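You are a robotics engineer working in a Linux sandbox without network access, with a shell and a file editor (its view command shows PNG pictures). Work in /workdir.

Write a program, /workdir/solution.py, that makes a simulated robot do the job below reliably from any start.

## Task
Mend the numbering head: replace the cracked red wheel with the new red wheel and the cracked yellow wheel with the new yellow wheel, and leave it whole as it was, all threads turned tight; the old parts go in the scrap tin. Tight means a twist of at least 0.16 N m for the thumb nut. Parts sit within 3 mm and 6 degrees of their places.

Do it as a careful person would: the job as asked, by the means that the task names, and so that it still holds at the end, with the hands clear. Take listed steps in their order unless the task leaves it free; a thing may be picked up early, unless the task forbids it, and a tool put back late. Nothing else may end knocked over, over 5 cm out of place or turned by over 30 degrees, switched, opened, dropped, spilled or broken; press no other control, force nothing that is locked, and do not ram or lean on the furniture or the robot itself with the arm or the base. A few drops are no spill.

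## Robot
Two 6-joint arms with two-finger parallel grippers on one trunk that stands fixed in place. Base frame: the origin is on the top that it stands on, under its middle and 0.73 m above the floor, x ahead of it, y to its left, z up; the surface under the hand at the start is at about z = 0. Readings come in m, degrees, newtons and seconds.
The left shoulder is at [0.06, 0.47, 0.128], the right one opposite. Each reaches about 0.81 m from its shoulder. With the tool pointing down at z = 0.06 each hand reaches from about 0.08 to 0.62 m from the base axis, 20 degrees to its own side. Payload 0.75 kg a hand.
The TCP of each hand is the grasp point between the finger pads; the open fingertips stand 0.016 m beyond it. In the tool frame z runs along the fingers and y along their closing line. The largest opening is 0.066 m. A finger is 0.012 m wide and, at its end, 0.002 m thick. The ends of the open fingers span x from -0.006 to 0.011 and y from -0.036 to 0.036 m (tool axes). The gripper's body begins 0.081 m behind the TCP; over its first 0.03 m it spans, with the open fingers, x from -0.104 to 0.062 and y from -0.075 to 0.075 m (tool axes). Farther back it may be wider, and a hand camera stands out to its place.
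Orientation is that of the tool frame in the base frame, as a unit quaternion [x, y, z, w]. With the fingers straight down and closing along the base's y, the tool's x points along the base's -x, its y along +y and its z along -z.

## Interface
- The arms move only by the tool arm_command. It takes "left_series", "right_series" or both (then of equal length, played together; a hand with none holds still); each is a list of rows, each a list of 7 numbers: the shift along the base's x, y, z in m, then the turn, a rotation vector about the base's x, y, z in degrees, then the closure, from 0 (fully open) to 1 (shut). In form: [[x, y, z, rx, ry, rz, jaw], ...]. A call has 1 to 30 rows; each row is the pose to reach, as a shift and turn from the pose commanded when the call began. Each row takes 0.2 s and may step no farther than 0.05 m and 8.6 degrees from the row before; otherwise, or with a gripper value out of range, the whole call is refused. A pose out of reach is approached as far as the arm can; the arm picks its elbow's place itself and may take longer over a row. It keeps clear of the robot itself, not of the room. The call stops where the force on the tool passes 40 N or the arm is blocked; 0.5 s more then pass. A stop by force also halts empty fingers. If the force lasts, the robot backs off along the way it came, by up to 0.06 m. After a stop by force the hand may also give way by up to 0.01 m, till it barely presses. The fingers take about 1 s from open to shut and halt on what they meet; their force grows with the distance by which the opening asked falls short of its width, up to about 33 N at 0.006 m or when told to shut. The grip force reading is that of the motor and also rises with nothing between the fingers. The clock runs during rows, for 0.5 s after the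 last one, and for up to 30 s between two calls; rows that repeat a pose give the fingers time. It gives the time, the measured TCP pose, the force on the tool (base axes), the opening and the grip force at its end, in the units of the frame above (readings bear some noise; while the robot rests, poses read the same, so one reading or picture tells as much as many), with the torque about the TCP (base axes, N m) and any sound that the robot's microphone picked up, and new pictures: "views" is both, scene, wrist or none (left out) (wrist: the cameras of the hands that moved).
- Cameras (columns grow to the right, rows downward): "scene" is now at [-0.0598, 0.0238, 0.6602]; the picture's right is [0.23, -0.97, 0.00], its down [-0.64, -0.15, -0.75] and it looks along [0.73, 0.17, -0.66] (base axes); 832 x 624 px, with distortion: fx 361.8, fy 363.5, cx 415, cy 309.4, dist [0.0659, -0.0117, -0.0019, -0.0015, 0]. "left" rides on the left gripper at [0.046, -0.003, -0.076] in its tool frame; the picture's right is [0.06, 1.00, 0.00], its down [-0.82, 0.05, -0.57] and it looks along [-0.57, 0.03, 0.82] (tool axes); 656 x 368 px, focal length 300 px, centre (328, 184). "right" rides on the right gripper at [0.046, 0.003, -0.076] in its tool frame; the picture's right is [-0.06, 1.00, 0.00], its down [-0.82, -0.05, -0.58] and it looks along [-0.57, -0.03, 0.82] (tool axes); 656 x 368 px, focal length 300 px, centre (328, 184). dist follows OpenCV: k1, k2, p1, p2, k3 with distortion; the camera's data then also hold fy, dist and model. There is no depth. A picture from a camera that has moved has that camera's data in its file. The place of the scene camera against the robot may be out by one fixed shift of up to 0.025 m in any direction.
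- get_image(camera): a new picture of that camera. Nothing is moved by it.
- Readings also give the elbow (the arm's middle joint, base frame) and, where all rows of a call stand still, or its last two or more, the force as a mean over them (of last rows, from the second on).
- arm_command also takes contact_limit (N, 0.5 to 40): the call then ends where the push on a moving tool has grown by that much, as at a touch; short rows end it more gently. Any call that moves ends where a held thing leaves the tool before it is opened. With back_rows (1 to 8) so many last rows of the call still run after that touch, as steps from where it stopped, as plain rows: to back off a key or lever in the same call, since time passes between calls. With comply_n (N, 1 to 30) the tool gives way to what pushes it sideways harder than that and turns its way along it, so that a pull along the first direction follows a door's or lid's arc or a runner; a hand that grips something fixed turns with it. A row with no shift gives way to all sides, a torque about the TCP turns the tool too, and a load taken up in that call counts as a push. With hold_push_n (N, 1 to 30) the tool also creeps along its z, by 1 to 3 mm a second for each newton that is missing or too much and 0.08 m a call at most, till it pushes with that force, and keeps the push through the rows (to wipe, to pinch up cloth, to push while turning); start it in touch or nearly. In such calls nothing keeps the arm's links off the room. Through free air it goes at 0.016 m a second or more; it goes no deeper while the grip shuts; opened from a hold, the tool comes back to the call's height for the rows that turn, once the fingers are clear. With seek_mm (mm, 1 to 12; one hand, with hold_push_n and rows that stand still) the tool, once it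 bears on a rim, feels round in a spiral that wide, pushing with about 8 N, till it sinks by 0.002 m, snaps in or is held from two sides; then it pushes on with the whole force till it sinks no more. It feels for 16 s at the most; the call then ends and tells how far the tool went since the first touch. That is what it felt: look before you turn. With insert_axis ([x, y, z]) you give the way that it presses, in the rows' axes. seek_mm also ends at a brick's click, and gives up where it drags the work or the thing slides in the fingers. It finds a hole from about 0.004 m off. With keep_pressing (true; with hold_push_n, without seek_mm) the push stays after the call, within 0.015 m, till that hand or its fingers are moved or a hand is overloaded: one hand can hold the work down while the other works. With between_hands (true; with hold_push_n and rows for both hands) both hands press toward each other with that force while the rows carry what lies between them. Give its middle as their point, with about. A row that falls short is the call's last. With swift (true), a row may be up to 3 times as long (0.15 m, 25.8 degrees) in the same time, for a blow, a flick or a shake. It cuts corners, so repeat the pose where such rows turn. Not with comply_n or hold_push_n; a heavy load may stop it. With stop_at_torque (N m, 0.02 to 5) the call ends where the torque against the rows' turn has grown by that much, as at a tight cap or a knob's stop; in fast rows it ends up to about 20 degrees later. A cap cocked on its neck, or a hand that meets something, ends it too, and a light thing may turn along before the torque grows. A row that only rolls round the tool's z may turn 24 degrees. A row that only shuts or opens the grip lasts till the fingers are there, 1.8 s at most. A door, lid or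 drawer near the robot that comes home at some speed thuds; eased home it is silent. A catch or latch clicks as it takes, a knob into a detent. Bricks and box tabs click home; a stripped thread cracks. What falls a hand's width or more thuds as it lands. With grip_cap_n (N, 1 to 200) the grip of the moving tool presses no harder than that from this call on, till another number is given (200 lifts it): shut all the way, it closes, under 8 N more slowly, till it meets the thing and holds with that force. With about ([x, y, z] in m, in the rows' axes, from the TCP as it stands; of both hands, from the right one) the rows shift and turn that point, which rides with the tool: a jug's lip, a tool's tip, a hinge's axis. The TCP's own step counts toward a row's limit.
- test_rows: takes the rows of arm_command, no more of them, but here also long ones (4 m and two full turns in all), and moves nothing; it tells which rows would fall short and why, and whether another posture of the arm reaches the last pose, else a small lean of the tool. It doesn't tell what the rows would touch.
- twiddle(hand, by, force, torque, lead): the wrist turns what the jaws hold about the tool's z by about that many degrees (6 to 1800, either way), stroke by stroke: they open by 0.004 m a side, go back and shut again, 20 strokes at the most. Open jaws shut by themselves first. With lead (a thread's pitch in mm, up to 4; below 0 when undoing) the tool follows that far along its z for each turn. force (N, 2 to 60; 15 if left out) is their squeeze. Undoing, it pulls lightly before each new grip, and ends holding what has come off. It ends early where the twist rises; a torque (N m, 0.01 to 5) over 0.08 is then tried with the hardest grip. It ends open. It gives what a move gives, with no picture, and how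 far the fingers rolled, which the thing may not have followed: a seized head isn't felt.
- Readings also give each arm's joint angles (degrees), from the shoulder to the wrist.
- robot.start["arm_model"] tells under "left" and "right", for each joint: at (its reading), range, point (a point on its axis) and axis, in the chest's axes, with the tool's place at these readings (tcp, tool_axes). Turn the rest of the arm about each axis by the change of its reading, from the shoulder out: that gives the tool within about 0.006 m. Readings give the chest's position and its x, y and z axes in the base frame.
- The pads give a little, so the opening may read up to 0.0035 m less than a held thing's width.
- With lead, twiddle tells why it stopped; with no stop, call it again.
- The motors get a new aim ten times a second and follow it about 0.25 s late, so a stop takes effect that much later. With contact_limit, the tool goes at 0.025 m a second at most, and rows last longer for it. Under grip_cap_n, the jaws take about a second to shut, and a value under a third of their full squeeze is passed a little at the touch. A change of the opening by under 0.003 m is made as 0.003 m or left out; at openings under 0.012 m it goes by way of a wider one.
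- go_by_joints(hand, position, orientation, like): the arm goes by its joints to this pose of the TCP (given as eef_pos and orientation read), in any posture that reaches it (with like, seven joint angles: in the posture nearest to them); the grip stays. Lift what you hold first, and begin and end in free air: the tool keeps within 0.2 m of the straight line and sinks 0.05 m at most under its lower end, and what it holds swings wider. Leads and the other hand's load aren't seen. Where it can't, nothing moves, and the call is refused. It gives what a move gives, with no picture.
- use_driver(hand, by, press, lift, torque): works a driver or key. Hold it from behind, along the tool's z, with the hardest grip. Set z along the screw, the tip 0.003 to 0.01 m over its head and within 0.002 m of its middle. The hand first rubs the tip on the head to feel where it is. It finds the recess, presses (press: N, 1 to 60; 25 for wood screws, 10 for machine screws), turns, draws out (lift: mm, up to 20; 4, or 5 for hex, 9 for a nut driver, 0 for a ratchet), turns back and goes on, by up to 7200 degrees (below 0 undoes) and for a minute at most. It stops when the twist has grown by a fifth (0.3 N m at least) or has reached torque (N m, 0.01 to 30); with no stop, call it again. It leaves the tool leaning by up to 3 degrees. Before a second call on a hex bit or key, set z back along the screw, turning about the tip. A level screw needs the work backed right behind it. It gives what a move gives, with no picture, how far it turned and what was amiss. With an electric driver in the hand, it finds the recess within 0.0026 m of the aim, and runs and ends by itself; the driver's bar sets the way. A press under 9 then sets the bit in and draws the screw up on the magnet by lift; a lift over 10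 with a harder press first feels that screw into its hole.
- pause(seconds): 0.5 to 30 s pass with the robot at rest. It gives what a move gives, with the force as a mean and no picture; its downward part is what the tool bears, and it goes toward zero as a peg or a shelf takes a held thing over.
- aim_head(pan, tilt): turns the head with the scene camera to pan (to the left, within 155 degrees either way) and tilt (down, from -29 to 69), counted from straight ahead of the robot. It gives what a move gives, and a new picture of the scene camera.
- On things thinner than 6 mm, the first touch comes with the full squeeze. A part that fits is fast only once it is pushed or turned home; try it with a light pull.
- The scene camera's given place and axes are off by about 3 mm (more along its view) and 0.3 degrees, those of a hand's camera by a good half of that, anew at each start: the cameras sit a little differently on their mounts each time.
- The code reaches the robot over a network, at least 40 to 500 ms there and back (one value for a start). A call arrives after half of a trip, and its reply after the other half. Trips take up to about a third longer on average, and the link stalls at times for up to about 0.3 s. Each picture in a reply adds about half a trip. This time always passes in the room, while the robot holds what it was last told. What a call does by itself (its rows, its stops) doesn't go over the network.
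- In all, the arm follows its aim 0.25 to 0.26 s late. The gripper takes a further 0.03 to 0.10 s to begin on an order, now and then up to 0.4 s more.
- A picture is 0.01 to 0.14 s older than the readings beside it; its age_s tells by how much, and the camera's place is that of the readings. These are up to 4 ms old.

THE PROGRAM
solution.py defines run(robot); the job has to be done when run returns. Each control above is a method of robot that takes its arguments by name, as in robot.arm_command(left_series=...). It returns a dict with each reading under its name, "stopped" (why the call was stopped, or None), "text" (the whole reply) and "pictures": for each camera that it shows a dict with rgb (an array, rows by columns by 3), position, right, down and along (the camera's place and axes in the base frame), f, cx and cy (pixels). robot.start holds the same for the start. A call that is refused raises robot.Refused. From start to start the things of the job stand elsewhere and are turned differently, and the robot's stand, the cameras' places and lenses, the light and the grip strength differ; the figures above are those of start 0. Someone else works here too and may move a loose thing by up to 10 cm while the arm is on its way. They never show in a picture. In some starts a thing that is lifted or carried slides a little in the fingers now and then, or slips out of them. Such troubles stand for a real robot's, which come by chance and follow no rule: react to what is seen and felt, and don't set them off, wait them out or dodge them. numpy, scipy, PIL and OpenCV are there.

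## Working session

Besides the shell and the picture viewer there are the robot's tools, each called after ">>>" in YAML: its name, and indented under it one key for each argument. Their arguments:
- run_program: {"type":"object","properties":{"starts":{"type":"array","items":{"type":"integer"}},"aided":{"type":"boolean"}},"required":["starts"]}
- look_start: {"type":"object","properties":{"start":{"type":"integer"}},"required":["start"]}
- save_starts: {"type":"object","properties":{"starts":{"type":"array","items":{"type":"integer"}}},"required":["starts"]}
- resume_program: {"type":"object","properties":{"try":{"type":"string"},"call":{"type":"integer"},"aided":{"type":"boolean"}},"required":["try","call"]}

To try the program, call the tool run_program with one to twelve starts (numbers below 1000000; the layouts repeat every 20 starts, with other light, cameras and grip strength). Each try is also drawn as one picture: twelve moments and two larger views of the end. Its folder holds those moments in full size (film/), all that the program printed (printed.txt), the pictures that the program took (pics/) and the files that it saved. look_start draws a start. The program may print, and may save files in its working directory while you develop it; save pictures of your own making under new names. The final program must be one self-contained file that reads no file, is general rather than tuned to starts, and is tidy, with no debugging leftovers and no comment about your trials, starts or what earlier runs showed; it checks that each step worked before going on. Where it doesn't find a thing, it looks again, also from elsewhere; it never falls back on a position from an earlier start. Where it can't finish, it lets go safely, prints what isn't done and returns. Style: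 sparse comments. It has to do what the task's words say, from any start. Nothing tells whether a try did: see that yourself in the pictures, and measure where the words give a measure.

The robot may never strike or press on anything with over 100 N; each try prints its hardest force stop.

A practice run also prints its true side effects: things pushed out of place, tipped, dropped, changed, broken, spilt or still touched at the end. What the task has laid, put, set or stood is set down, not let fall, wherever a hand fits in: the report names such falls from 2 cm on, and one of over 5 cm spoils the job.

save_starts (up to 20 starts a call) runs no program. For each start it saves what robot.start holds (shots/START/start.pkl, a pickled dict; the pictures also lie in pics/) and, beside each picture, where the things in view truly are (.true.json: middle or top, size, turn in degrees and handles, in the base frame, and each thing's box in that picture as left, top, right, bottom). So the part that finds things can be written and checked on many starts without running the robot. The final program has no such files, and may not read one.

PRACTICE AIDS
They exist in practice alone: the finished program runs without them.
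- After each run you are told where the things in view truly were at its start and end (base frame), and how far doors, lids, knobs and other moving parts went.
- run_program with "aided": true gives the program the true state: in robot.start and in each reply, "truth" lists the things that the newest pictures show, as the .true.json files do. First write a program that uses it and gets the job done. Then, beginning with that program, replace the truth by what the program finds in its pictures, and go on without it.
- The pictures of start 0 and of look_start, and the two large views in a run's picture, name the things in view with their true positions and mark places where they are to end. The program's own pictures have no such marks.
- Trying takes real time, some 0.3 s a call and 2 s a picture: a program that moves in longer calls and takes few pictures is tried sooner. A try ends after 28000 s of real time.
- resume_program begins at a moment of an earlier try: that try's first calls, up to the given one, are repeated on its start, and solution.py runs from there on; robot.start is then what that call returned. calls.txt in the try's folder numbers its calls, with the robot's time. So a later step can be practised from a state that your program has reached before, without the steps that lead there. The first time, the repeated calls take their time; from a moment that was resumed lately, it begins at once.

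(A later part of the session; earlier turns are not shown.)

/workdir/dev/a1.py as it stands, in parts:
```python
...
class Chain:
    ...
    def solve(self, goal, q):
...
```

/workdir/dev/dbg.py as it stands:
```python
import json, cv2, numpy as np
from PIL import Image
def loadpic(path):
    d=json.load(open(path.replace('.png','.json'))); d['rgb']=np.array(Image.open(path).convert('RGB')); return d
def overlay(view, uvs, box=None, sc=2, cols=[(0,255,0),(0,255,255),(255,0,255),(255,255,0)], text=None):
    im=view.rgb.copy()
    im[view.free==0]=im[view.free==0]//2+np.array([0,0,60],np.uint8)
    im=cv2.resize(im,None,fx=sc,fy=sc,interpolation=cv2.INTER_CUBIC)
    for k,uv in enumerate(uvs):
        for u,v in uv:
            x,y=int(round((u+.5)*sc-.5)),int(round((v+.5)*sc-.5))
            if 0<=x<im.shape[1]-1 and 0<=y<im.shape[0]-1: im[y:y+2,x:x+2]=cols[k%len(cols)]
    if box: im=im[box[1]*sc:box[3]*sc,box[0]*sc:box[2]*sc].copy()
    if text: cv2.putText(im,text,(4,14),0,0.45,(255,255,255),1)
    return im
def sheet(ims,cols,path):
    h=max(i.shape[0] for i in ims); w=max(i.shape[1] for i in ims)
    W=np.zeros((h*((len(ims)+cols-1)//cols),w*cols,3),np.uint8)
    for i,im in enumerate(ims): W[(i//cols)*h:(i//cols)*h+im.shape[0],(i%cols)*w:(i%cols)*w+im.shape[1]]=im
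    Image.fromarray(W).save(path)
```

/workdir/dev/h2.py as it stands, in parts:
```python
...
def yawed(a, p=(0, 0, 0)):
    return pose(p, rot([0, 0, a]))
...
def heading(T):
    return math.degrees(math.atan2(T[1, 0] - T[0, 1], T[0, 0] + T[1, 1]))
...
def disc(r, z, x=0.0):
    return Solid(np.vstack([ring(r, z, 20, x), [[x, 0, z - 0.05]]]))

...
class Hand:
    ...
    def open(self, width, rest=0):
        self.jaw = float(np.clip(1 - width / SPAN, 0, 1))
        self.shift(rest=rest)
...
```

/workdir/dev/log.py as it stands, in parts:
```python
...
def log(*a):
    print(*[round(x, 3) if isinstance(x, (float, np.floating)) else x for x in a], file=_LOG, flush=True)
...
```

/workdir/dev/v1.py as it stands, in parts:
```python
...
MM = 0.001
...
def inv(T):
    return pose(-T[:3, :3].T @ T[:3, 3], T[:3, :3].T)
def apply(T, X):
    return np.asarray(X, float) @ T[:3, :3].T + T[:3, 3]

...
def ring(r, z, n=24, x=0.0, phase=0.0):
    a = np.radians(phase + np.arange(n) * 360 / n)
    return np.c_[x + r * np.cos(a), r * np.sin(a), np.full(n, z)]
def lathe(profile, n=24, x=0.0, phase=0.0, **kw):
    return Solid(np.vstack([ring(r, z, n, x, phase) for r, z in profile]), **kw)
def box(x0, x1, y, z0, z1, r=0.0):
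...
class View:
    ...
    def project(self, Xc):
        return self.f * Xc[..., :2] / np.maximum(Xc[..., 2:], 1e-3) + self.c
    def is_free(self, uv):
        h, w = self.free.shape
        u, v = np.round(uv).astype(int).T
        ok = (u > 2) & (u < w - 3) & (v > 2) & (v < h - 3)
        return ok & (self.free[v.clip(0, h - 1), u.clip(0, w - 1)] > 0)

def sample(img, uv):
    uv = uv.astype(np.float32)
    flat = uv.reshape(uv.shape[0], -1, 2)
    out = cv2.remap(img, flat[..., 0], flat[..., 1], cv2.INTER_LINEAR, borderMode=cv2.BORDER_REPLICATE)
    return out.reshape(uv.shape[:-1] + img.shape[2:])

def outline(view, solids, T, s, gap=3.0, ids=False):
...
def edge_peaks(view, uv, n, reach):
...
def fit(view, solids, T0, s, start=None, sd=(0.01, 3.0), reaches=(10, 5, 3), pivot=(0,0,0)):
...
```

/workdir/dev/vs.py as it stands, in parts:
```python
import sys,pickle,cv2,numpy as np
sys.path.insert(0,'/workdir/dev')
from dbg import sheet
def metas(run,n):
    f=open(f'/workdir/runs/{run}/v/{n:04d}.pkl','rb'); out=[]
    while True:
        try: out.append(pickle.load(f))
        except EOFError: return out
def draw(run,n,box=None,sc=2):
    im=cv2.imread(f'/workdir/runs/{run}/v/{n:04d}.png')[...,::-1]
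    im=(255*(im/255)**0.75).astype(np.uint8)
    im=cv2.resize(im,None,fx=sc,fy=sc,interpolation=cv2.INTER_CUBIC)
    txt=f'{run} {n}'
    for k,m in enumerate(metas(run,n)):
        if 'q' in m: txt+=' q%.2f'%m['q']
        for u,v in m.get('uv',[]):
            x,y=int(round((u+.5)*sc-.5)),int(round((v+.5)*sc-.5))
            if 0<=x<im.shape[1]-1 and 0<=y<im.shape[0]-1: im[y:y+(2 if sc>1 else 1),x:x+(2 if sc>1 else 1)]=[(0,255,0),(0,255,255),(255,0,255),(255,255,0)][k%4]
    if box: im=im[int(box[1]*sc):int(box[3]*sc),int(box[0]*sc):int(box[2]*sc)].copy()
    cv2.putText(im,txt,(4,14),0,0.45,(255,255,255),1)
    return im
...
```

View /workdir/pics/m.png

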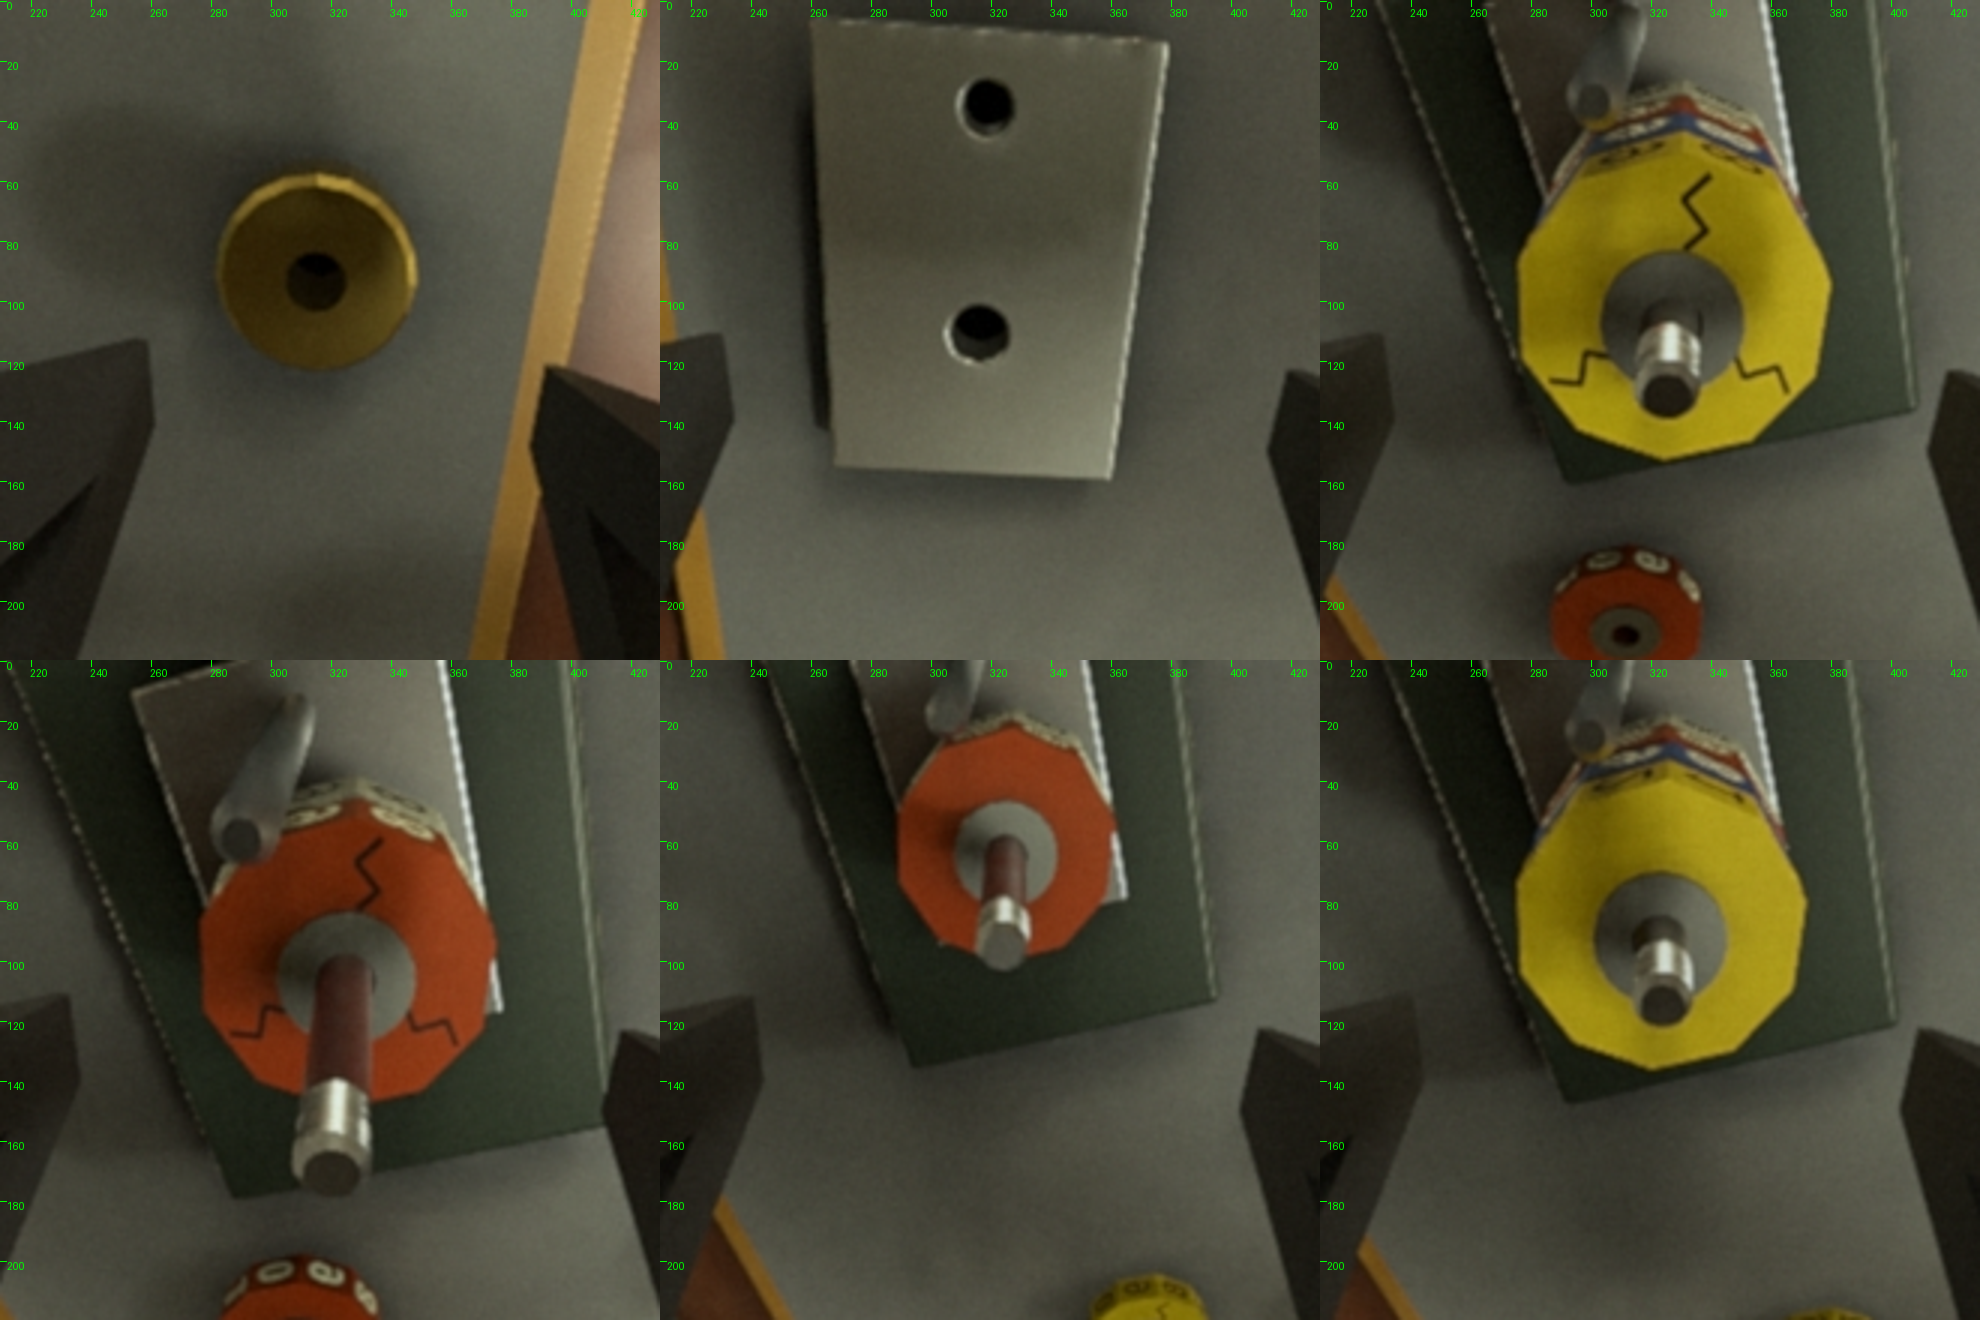

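```bash
cd /workdir; cat > dev/cal.py <<'E'
import sys,pickle,glob,cv2,numpy as np
sys.path.insert(0,'/workdir/dev')
exec(open('/workdir/dev/v1.py').read()); exec(open('/workdir/dev/h2.py').read())
from vs import metas
np.set_printoptions(precision=2,suppress=True,linewidth=200)
def load(run,n,m):
    v=View(dict(m['pic'],rgb=cv2.imread(f'/workdir/runs/{run}/v/{n:04d}.png')[...,::-1].copy()))
    v.free=cv2.imdecode(m['free'],0); v.T=m['T']; v.n=n; return v
def records(runs):
    for run in runs:
        for f in sorted(glob.glob(f'/workdir/runs/{run}/v/*.pkl')):
            n=int(f[-8:-4])
            for m in metas(run,n):
                if 'q' in m and m['q']>0.5: yield run,n,m
def kind(m):
    S=m['solids']
    if len(S)>3: return 'head'
    P=S[0][0]
    return 'wheel' if len(P)==20 else 'plate' if len(P)==8 else 'nut'
def calibrate(recs,build,x0,free,iters=3):
    x=dict(x0); data=[(load(r,n,m),m['fit'].copy(),m['s'],m) for r,n,m in recs]
    for it in range(iters):
        A=np.zeros((len(free),)*2); b=np.zeros(len(free)); qs=[]
        for i,(v,T,s,m) in enumerate(data):
            S=build(x,m); T,q=fit(v,S,T,s,sd=(0.01,m.get('tsd',2)),reaches=(3,2)); qs.append(q); data[i]=(v,T,s,m)
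            X,uv,n,I=outline(v,S,T,s,ids=True); at,st=edge_peaks(v,uv,n,2.5)
            w=st*np.exp(-0.5*(at/1.2)**2); w/=w.sum(1,keepdims=True)+0.15; W=w.sum(1); r=(w*at).sum(1)/(W+1e-9)
            Xc=apply(T,X); g=np.c_[n,-(n*Xc[:,:2]).sum(1)/Xc[:,2]]*(v.f/Xc[:,2:])@T[:3,:3]
            Jp=np.c_[g,np.cross(X,g)]; Jx=np.zeros((len(X),len(free)))
            for j,k in enumerate(free):
                S2=build(dict(x,**{k:x[k]+0.05}),m)
                for si,(a,c) in enumerate(zip(S,S2)):
                    D=(c.points-a.points)/0.05
                    if not np.abs(D).max()>1e-9: continue
                    sel=np.where(I==si)[0]
                    if not len(sel): continue
                    ia=np.linalg.norm(a.points[None]-a.a[:,None],axis=2).argmin(1); ib=np.linalg.norm(a.points[None]-a.b[:,None],axis=2).argmin(1)
                    e=a.b-a.a; t=(((X[sel]/s)[:,None]-a.a)*e).sum(2)/(e*e).sum(1); t=t.clip(0,1)
                    d=np.linalg.norm(a.a+t[...,None]*e-(X[sel]/s)[:,None],axis=2); k2=d.argmin(1); tt=t[np.arange(len(sel)),k2][:,None]
                    Jx[sel,j]=(g[sel]*(D[ia[k2]]*(1-tt)+D[ib[k2]]*tt)).sum(1)*s
            Hp=(Jp.T*W)@Jp+np.diag([1e3]*3+[3e3]*3); B=(Jx.T*W)@Jp
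            A+=(Jx.T*W)@Jx-B@np.linalg.solve(Hp,B.T); b+=(Jx.T*W)@r-B@np.linalg.solve(Hp,(Jp.T*W)@r)
        dx=np.linalg.solve(A+np.eye(len(free))*5,b)*1.3
        for k,d in zip(free,dx): x[k]+=d
        print(it,'q %.3f'%np.mean(qs),{k:round(float(x[k]),2) for k in free})
    print('sd',dict(zip(free,np.sqrt(np.diag(np.linalg.inv(A+1e-6*np.eye(len(free))))).round(2).tolist())))
    return x,data
E
cat > dev/cal1.py <<'E'
exec(open('/workdir/dev/cal.py').read())
R=list(records(['012_start0','012_start1']))
def wheel(x,z=0): return [lathe([(x['R'],z),(x['R'],z+x['h'])],10,phase=18),disc(x['hub'],z+x['hh']),disc(x['bore'],z+x['hh']+.1)]
def plate(x,z=0): return [box(x['x0'],x['x1'],x['y'],z,z+x['t']),disc(x['r0'],z+x['t']+.1),disc(x['r1'],z+x['t']+.1,x['px'])]
def nut(x,z=0): return [lathe([(8,z),(8,z+4.3)]),lathe([(x['N'],z+x['n0']),(x['N'],z+x['n1']),(x['N2'],z+x['n2'])]),disc(x['nb'],z+x['n2']+.1)]
x=dict(R=22,h=12.6,hub=9.7,hh=13.93,bore=3.9,x0=-24,x1=40,y=23,t=10,r0=4.3,r1=3.9,px=31,N=13.7,N2=12.7,n0=4.3,n1=15,n2=16,nb=3.9,
 bx=60,by=43,bz=20,lz=30,pitch=13.93,pr=3,pz=97,pt=100,ptr=1.7,sr=3.6,sz=105.5,st=107.5,str=2.5,pl=85.7,nz=95.7)
x,d=calibrate([r for r in R if kind(r[2])=='wheel'][::2],lambda x,m:wheel(x),x,['h','hub','hh','bore'],5)
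print(np.array([np.degrees((v.T@T)[:2,2]) for v,T,s,m in d]).T)
x,d=calibrate([r for r in R if kind(r[2])=='plate'],lambda x,m:plate(x),x,['x0','x1','t','r0','r1','px'],5)
def head(x,m):
    S=m['solids'][4:]; out=[box(-x['bx'],x['bx'],x['by'],0,x['bz'],2),box(x['x0'],x['x1'],x['y'],x['bz'],x['lz']),lathe([(x['pr'],30),(x['pr'],x['pz']),(x['ptr'],x['pt'])],12,x=x['px']),lathe([(x['sr'],30),(x['sr'],x['sz']),(x['str'],x['st'])],12)]
    for k in range(len(S)//3):
        P=S[3*k][0]
        out+=wheel(x,x['lz']+k*x['pitch']) if len(P)==20 else plate(x,x['pl']) if len(P)==8 else nut(x,x['nz'])
    return out
H=[r for r in R if kind(r[2])=='head' and len(metas(r[0],r[1]))==1 and (len(r[2]['solids'])<22 or r[1]<30)]
print(len(H))
x,d=calibrate(H,head,x,['bx','by','bz','pitch','pr','pz','pt','ptr','sr','sz','st','str','pl','nz','N','N2'],5)
for (r,n,_),(v,T,s,m) in zip(H,d):
    W=v.T@T; print(r,n,len(m['solids']),apply(W,[0,0,0.1075*s])*1000,np.degrees(W[:2,2]),'%.1f'%heading(W), 'cam',v.T[:3,3]*1000)
E
time python dev/cal1.py
```

```text
0 q 0.690 {'h': 11.83, 'hub': 10.15, 'hh': 13.62, 'bore': 3.9}
1 q 0.770 {'h': 11.63, 'hub': 10.14, 'hh': 13.63, 'bore': 4.02}
2 q 0.777 {'h': 11.57, 'hub': 10.14, 'hh': 13.62, 'bore': 4.09}
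3 q 0.779 {'h': 11.55, 'hub': 10.14, 'hh': 13.61, 'bore': 4.11}
4 q 0.780 {'h': 11.54, 'hub': 10.14, 'hh': 13.61, 'bore': 4.11}
sd {'h': 0.07, 'hub': 0.01, 'hh': 0.08, 'bore': 0.01}
[[ 1.04 -1.57 -0.29  0.1  -0.39 -0.74  0.93  0.62  0.71  0.51 -0.85 -0.13  2.68  0.19 -0.01  0.48  0.4   0.59  0.28 -0.71  0.19 -1.48  0.73 -0.2  -0.37 -1.71 -1.02  1.04  0.05 -0.27  0.73 -0.78
  -0.83 -0.26 -0.53 -2.29]
 [ 0.99 -0.86  0.1   1.04 -1.15  0.93  0.38  1.91  2.71  1.44  0.38  0.59 -0.05  1.48  1.99  1.41  1.79  2.11  1.11 -1.58  1.4   0.2   2.76  1.47  0.88  1.36 -1.48  2.07  1.86  0.78  0.3  -2.22
   1.4   2.12  1.32  2.34]]
0 q 0.765 {'x0': -23.71, 'x1': 40.01, 't': 9.57, 'r0': 4.43, 'r1': 3.79, 'px': 31.0}
1 q 0.777 {'x0': -23.66, 'x1': 40.05, 't': 9.57, 'r0': 4.49, 'r1': 3.69, 'px': 31.03}
2 q 0.782 {'x0': -23.63, 'x1': 40.08, 't': 9.68, 'r0': 4.5, 'r1': 3.62, 'px': 31.07}
3 q 0.786 {'x0': -23.61, 'x1': 40.09, 't': 9.79, 'r0': 4.5, 'r1': 3.58, 'px': 31.08}
4 q 0.787 {'x0': -23.6, 'x1': 40.09, 't': 9.85, 'r0': 4.5, 'r1': 3.57, 'px': 31.09}
sd {'x0': 0.05, 'x1': 0.03, 't': 0.17, 'r0': 0.02, 'r1': 0.01, 'px': 0.04}
36
0 q 0.738 {'bx': 59.58, 'by': 42.84, 'bz': 19.33, 'pitch': 14.01, 'pr': 3.07, 'pz': 97.44, 'pt': 100.02, 'ptr': 1.78, 'sr': 3.74, 'sz': 105.31, 'st': 107.22, 'str': 2.79, 'pl': 85.43, 'nz': 95.41, 'N': 13.5, 'N2': 12.7}
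1 q 0.756 {'bx': 59.28, 'by': 42.61, 'bz': 19.53, 'pitch': 14.03, 'pr': 3.07, 'pz': 97.82, 'pt': 100.2, 'ptr': 1.76, 'sr': 3.86, 'sz': 105.05, 'st': 107.11, 'str': 2.96, 'pl': 85.21, 'nz': 95.54, 'N': 13.44, 'N2': 12.97}
2 q 0.763 {'bx': 59.08, 'by': 42.44, 'bz': 19.81, 'pitch': 14.02, 'pr': 3.07, 'pz': 97.89, 'pt': 100.21, 'ptr': 1.75, 'sr': 3.93, 'sz': 104.98, 'st': 107.12, 'str': 2.97, 'pl': 85.14, 'nz': 95.45, 'N': 13.44, 'N2': 13.0}
3 q 0.763 {'bx': 58.97, 'by': 42.34, 'bz': 19.95, 'pitch': 14.01, 'pr': 3.07, 'pz': 97.88, 'pt': 100.18, 'ptr': 1.75, 'sr': 3.97, 'sz': 104.96, 'st': 107.11, 'str': 2.97, 'pl': 85.1, 'nz': 95.36, 'N': 13.44, 'N2': 13.01}
4 q 0.764 {'bx': 58.94, 'by': 42.29, 'bz': 19.94, 'pitch': 14.0, 'pr': 3.06, 'pz': 97.91, 'pt': 100.19, 'ptr': 1.75, 'sr': 3.98, 'sz': 104.97, 'st': 107.11, 'str': 2.97, 'pl': 85.08, 'nz': 95.32, 'N': 13.44, 'N2': 13.01}
sd {'bx': 0.06, 'by': 0.03, 'bz': 0.11, 'pitch': 0.03, 'pr': 0.01, 'pz': 0.1, 'pt': 0.1, 'ptr': 0.01, 'sr': 0.01, 'sz': 0.11, 'st': 0.06, 'str': 0.01, 'pl': 0.08, 'nz': 0.11, 'N': 0.02, 'N2': 0.02}
012_start0 5 22 [349.36  20.61 114.03] [-0.91  1.01] -93.5 cam [307.48  26.61 264.37]
012_start0 13 22 [348.87  21.71 114.62] [-0.44 -0.06] -93.4 cam [387.76  -4.77 236.43]
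012_start0 16 22 [348.28  21.95 114.6 ] [0.09 0.22] -93.5 cam [385.07  -0.74 214.23]
012_start0 21 22 [348.58  22.62 114.18] [-0.07  0.14] -93.5 cam [384.26  -3.12 206.18]
012_start0 87 19 [348.69  21.85 113.54] [0.44 0.79] -92.9 cam [350.52 -28.71 219.18]
012_start0 91 19 [348.74  22.67 114.16] [ 0.1  -0.52] -92.8 cam [349.38 -26.67 200.89]
012_start0 96 19 [348.84  22.74 113.73] [ 0.16 -0.16] -92.8 cam [350.38 -24.95 191.73]
012_start0 122 16 [348.59  22.19 114.43] [0.45 0.55] -92.9 cam [337.88 -20.68 207.53]
012_start0 127 16 [348.73  22.78 114.53] [ 0.27 -0.38] -92.9 cam [335.29 -17.74 190.21]
012_start0 132 16 [348.7   22.91 114.34] [ 0.12 -0.32] -92.8 cam [335.37 -17.85 172.76]
012_start0 159 13 [348.41  21.85 114.47] [1.51 1.49] -92.9 cam [335.45 -21.85 196.63]
012_start0 162 13 [349.01  22.36 114.36] [ 0.08 -0.33] -92.8 cam [336.46 -19.35 177.34]
012_start0 167 13 [349.13  23.09 114.12] [ 0.38 -0.21] -92.8 cam [337.93 -18.44 162.5 ]
012_start0 195 10 [348.51  22.73 114.58] [1.8  0.82] -92.9 cam [333.35 -22.87 188.34]
012_start0 199 10 [348.68  22.87 114.69] [ 0.09 -0.18] -92.9 cam [335.57 -18.97 163.13]
012_start0 204 10 [348.94  23.54 114.17] [0.07 0.08] -92.9 cam [336.38 -16.03 144.68]
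012_start0 284 10 [348.63  22.54 114.59] [-0.45 -0.  ] -92.9 cam [335.47 -16.73 192.71]
012_start1 5 22 [341.47 152.45 112.57] [-0.02 -0.03] -85.5 cam [296.64 144.71 259.45]
012_start1 14 22 [342.75 151.54 113.36] [-0.15 -0.01] -85.2 cam [384.12 130.81 235.6 ]
012_start1 19 22 [342.41 151.6  112.66] [ 0.02 -0.06] -85.3 cam [383.25 131.79 212.9 ]
012_start1 23 22 [341.83 151.51 112.53] [0.37 0.01] -85.4 cam [381.95 130.43 197.94]
012_start1 84 19 [341.23 151.81 113.02] [0.19 0.06] -85.8 cam [347.07 101.91 224.96]
012_start1 89 19 [341.49 151.74 112.34] [ 0.12 -0.53] -86.1 cam [344.84 101.06 199.4 ]
012_start1 92 19 [341.68 151.4  112.66] [ 0.32 -0.63] -85.8 cam [346.53 100.   186.73]
012_start1 116 16 [341.35 151.09 114.  ] [-0.1   1.05] -86.1 cam [332.36 108.   205.84]
012_start1 119 16 [341.5  151.44 112.78] [ 0.21 -0.28] -86.2 cam [332.23 108.07 189.46]
012_start1 122 16 [341.87 151.68 112.14] [ 0.36 -0.21] -86.1 cam [332.59 107.9  174.51]
012_start1 147 13 [341.38 150.97 114.  ] [0.27 2.22] -86.0 cam [332.07 106.83 199.45]
012_start1 152 13 [341.57 150.89 112.35] [ 0.36 -0.18] -86.2 cam [330.75 108.08 170.9 ]
012_start1 156 13 [341.69 151.22 112.22] [ 0.2  -0.31] -86.1 cam [332.35 106.79 161.36]
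012_start1 182 10 [341.8  151.48 112.91] [0.78 1.44] -86.0 cam [331.04 105.98 185.57]
012_start1 187 10 [341.7  151.35 112.42] [ 0.16 -0.23] -86.2 cam [332.33 107.57 162.18]
012_start1 190 10 [341.65 151.4  112.18] [ 0.17 -0.23] -86.2 cam [333.25 107.07 148.3 ]
012_start1 261 10 [340.81 151.04 114.36] [0.42 0.17] -86.2 cam [332.41 104.21 239.84]
012_start1 315 13 [341.29 151.58 112.95] [ 0.38 -0.11] -86.0 cam [333.57 105.35 240.57]
012_start1 363 16 [341.69 151.17 113.33] [-0.03 -0.03] -86.5 cam [332.39 104.33 216.05]
real	0m42.792s
user	0m40.369s
sys	0m0.574s
```

```bash
cd /workdir; cat > dev/rect.py <<'E'
import sys,json,pickle,cv2,numpy as np
sys.path.insert(0,'/workdir/dev')
from dbg import *
exec(open('/workdir/dev/v1.py').read())
np.set_printoptions(precision=2,suppress=True,linewidth=200)
def und(pic):
    if 'dist' not in pic: return pic
    K=lambda fy:np.array([[pic['f'],0,pic['cx']],[0,fy,pic['cy']],[0,0,1]])
    return dict(pic,rgb=cv2.undistort(pic['rgb'],K(pic['fy']),np.array(pic['dist']),None,K(pic['f'])))
def things(k,c='scene'): return {t['name']:t for t in json.load(open(f'/workdir/shots/{k}/pics/000_{c}.true.json'))['things'] if 'centre' in t}
if __name__=='__main__':
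    ims=[]; stats={}
    for k in range(40):
        st=pickle.load(open(f'/workdir/shots/{k}/start.pkl','rb'))
        v=View(und(st['pictures']['scene']))
        x,y=np.mgrid[0.6:0.1:-0.002,0.7:-0.45:-0.002]
        uv=v.project(apply(inv(v.read),np.dstack([x,y,0*x+0.015])))
        if k%3==0: ims.append(sample(v.rgb,uv))
    sheet(ims[:12],3,'/workdir/pics/m.png')
E
python dev/rect.py
```

```text
(no output)
```

View /workdir/pics/m.png

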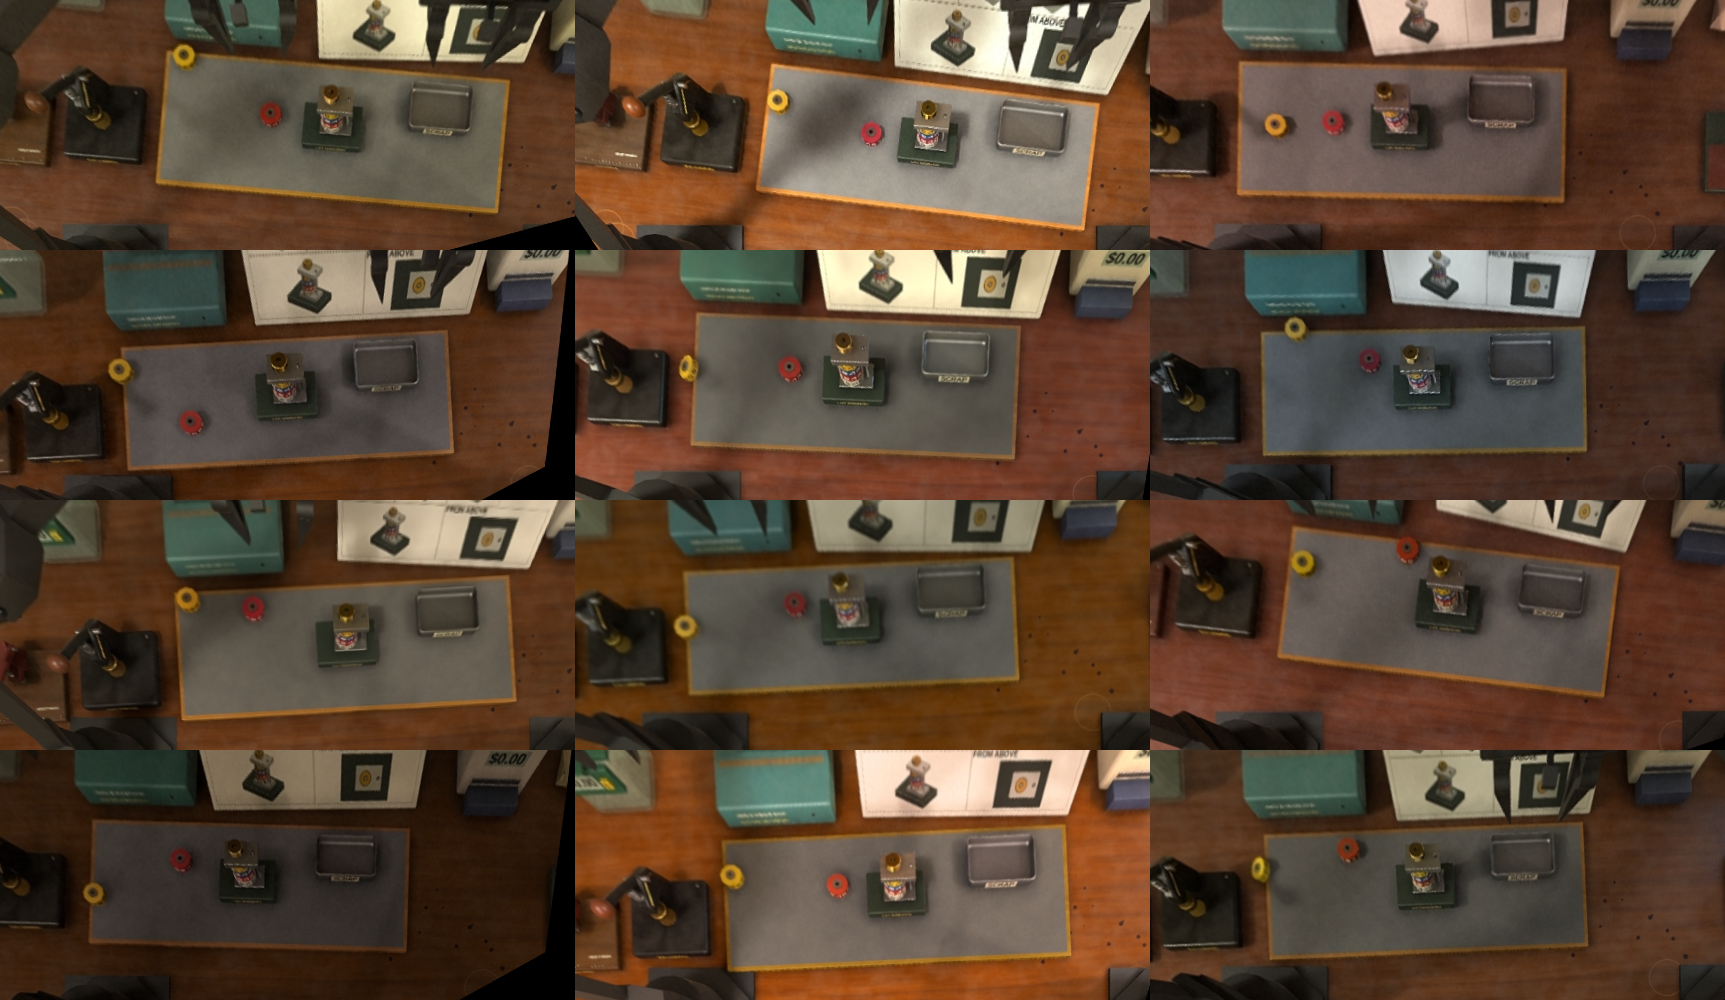

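```bash
cd /workdir; cat > dev/col.py <<'E'
exec(open('/workdir/dev/rect.py').read().split("if __name__")[0]); exec(open('/workdir/dev/h2.py').read())
def hue(rgb):
    r,g,b=np.moveaxis(np.log(rgb.astype(np.float32)+6),-1,0)
    return np.stack([np.maximum(np.maximum(r,g),b),r-g,g-b],-1)
def board(v):
    x,y=np.mgrid[0.1:0.6:0.002,-0.5:0.7:0.002]
    P=np.dstack([x,y,0*x+0.005]); uv=v.project(apply(inv(v.read),P))
    c=cv2.GaussianBlur(hue(sample(v.rgb,uv)),(0,0),1)
    warm=c[...,1]+c[...,2]; near=(abs(x-0.33)<0.17)&(abs(y-0.1)<0.45)
    ref=np.median(c[near&(warm<np.percentile(warm[near],45))],0)
    d=c-ref
    m=((np.hypot(d[...,1],d[...,2])<0.1)&(abs(d[...,0])<0.8)).astype(np.uint8)
    m=cv2.morphologyEx(m,cv2.MORPH_OPEN,np.ones((7,7),np.uint8))
    n,lab,stats,_=cv2.connectedComponentsWithStats(m)
    pts=P[lab==1+stats[1:,4].argmax()][:,:2]
    (cx,cy),(a,b),yaw=cv2.minAreaRect((pts*1000).astype(np.float32))
    if a<b: a,b,yaw=b,a,yaw+90
    return yawed(yaw,[cx*MM,cy*MM,0.005]),np.array([a,b])*MM/2,ref
S={}
for k in range(40):
    st=pickle.load(open(f'/workdir/shots/{k}/start.pkl','rb')); v=View(und(st['pictures']['scene']))
    B,half,ref=board(v); t=things(k); b=t['grey baize board']
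    off=B[:2,3]-b['centre'][:2]
    print(k,off*1000,(half*2-b['size'][:2])*1000,'%.1f'%((heading(B)-b['yaw']+90)%180-90),ref,end=' | ' if k%2==0 else '\n')
    for cam in('scene','left','right'):
        v=View(und(st['pictures'][cam])); t=things(k,cam); o=np.r_[off,0] if cam=='scene' else 0
        def col(P):
            uv=v.project(apply(inv(v.read),P+o)); ok=v.is_free(uv)
            return np.median(hue(sample(v.rgb,uv[None])[0])[ok],0) if ok.mean()>.3 else None
        g=np.mgrid[-1:1:30j,-1:1:10j].reshape(2,-1).T*half
        uv=v.project(apply(inv(v.read),apply(B,np.c_[g,0*g[:,0]]))); ok=v.is_free(uv)
        if cam!='scene': continue
        for n in('red wheel','yellow wheel','thumb nut'):
            if n in t and t[n]['tilt']==0:
                c=col(ring(0.015 if 'wheel' in n else 0.008,0.006)+t[n]['centre'])
                if c is not None: S.setdefault(n,[]).append(c-ref)
        if 'service block' in t:
            W=yawed(t['service block']['yaw'],[*t['service block']['centre'][:2],t['service block']['foot_top_z'][0]])
            S.setdefault('block',[]).append(col(apply(W,[[x,y,.02] for x in(-.048,-.04,.048) for y in np.linspace(-.035,.02,8)]))-ref)
        o=0
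        S.setdefault('rim',[]).append(col(apply(B,[[x,sy*(half[1]+.004),0] for x in np.linspace(-.3,.3,20) for sy in(-1,1)]))-ref)
        S.setdefault('table',[]).append(col(apply(B,[[x,sy*(half[1]+.03),0] for x in np.linspace(-.3,.3,20) for sy in(-1,1)]))-ref)
for n,v in S.items(): print(n,len(v),np.mean(v,0),np.std(v,0),np.min(v,0),np.max(v,0))
E
python dev/col.py
```

```text
0 [-5.78  9.74] [-15.16 -19.87] -0.0 [4.66 0.04 0.16] | 1 [17.08 -2.91] [-22.21 -22.1 ] -0.6 [4.49 0.07 0.11]
2 [-12.19 -12.47] [-27.29 -23.94] 0.2 [4.39 0.11 0.11] | 3 [-11.25  10.9 ] [-20.25 -21.93] -0.0 [5.07 0.05 0.08]
4 [ 3.34 16.71] [ -9.75 -19.65] 0.0 [4.47 0.09 0.04] | 5 [14.73 14.7 ] [-15.99 -18.71] 0.2 [ 4.39 -0.01  0.12]Traceback (most recent call last):
  File "/workdir/dev/col.py", line 22, in <module>
    B,half,ref=board(v); t=things(k); b=t['grey baize board']
                                        ~^^^^^^^^^^^^^^^^^^^^
KeyError: 'grey baize board'
```

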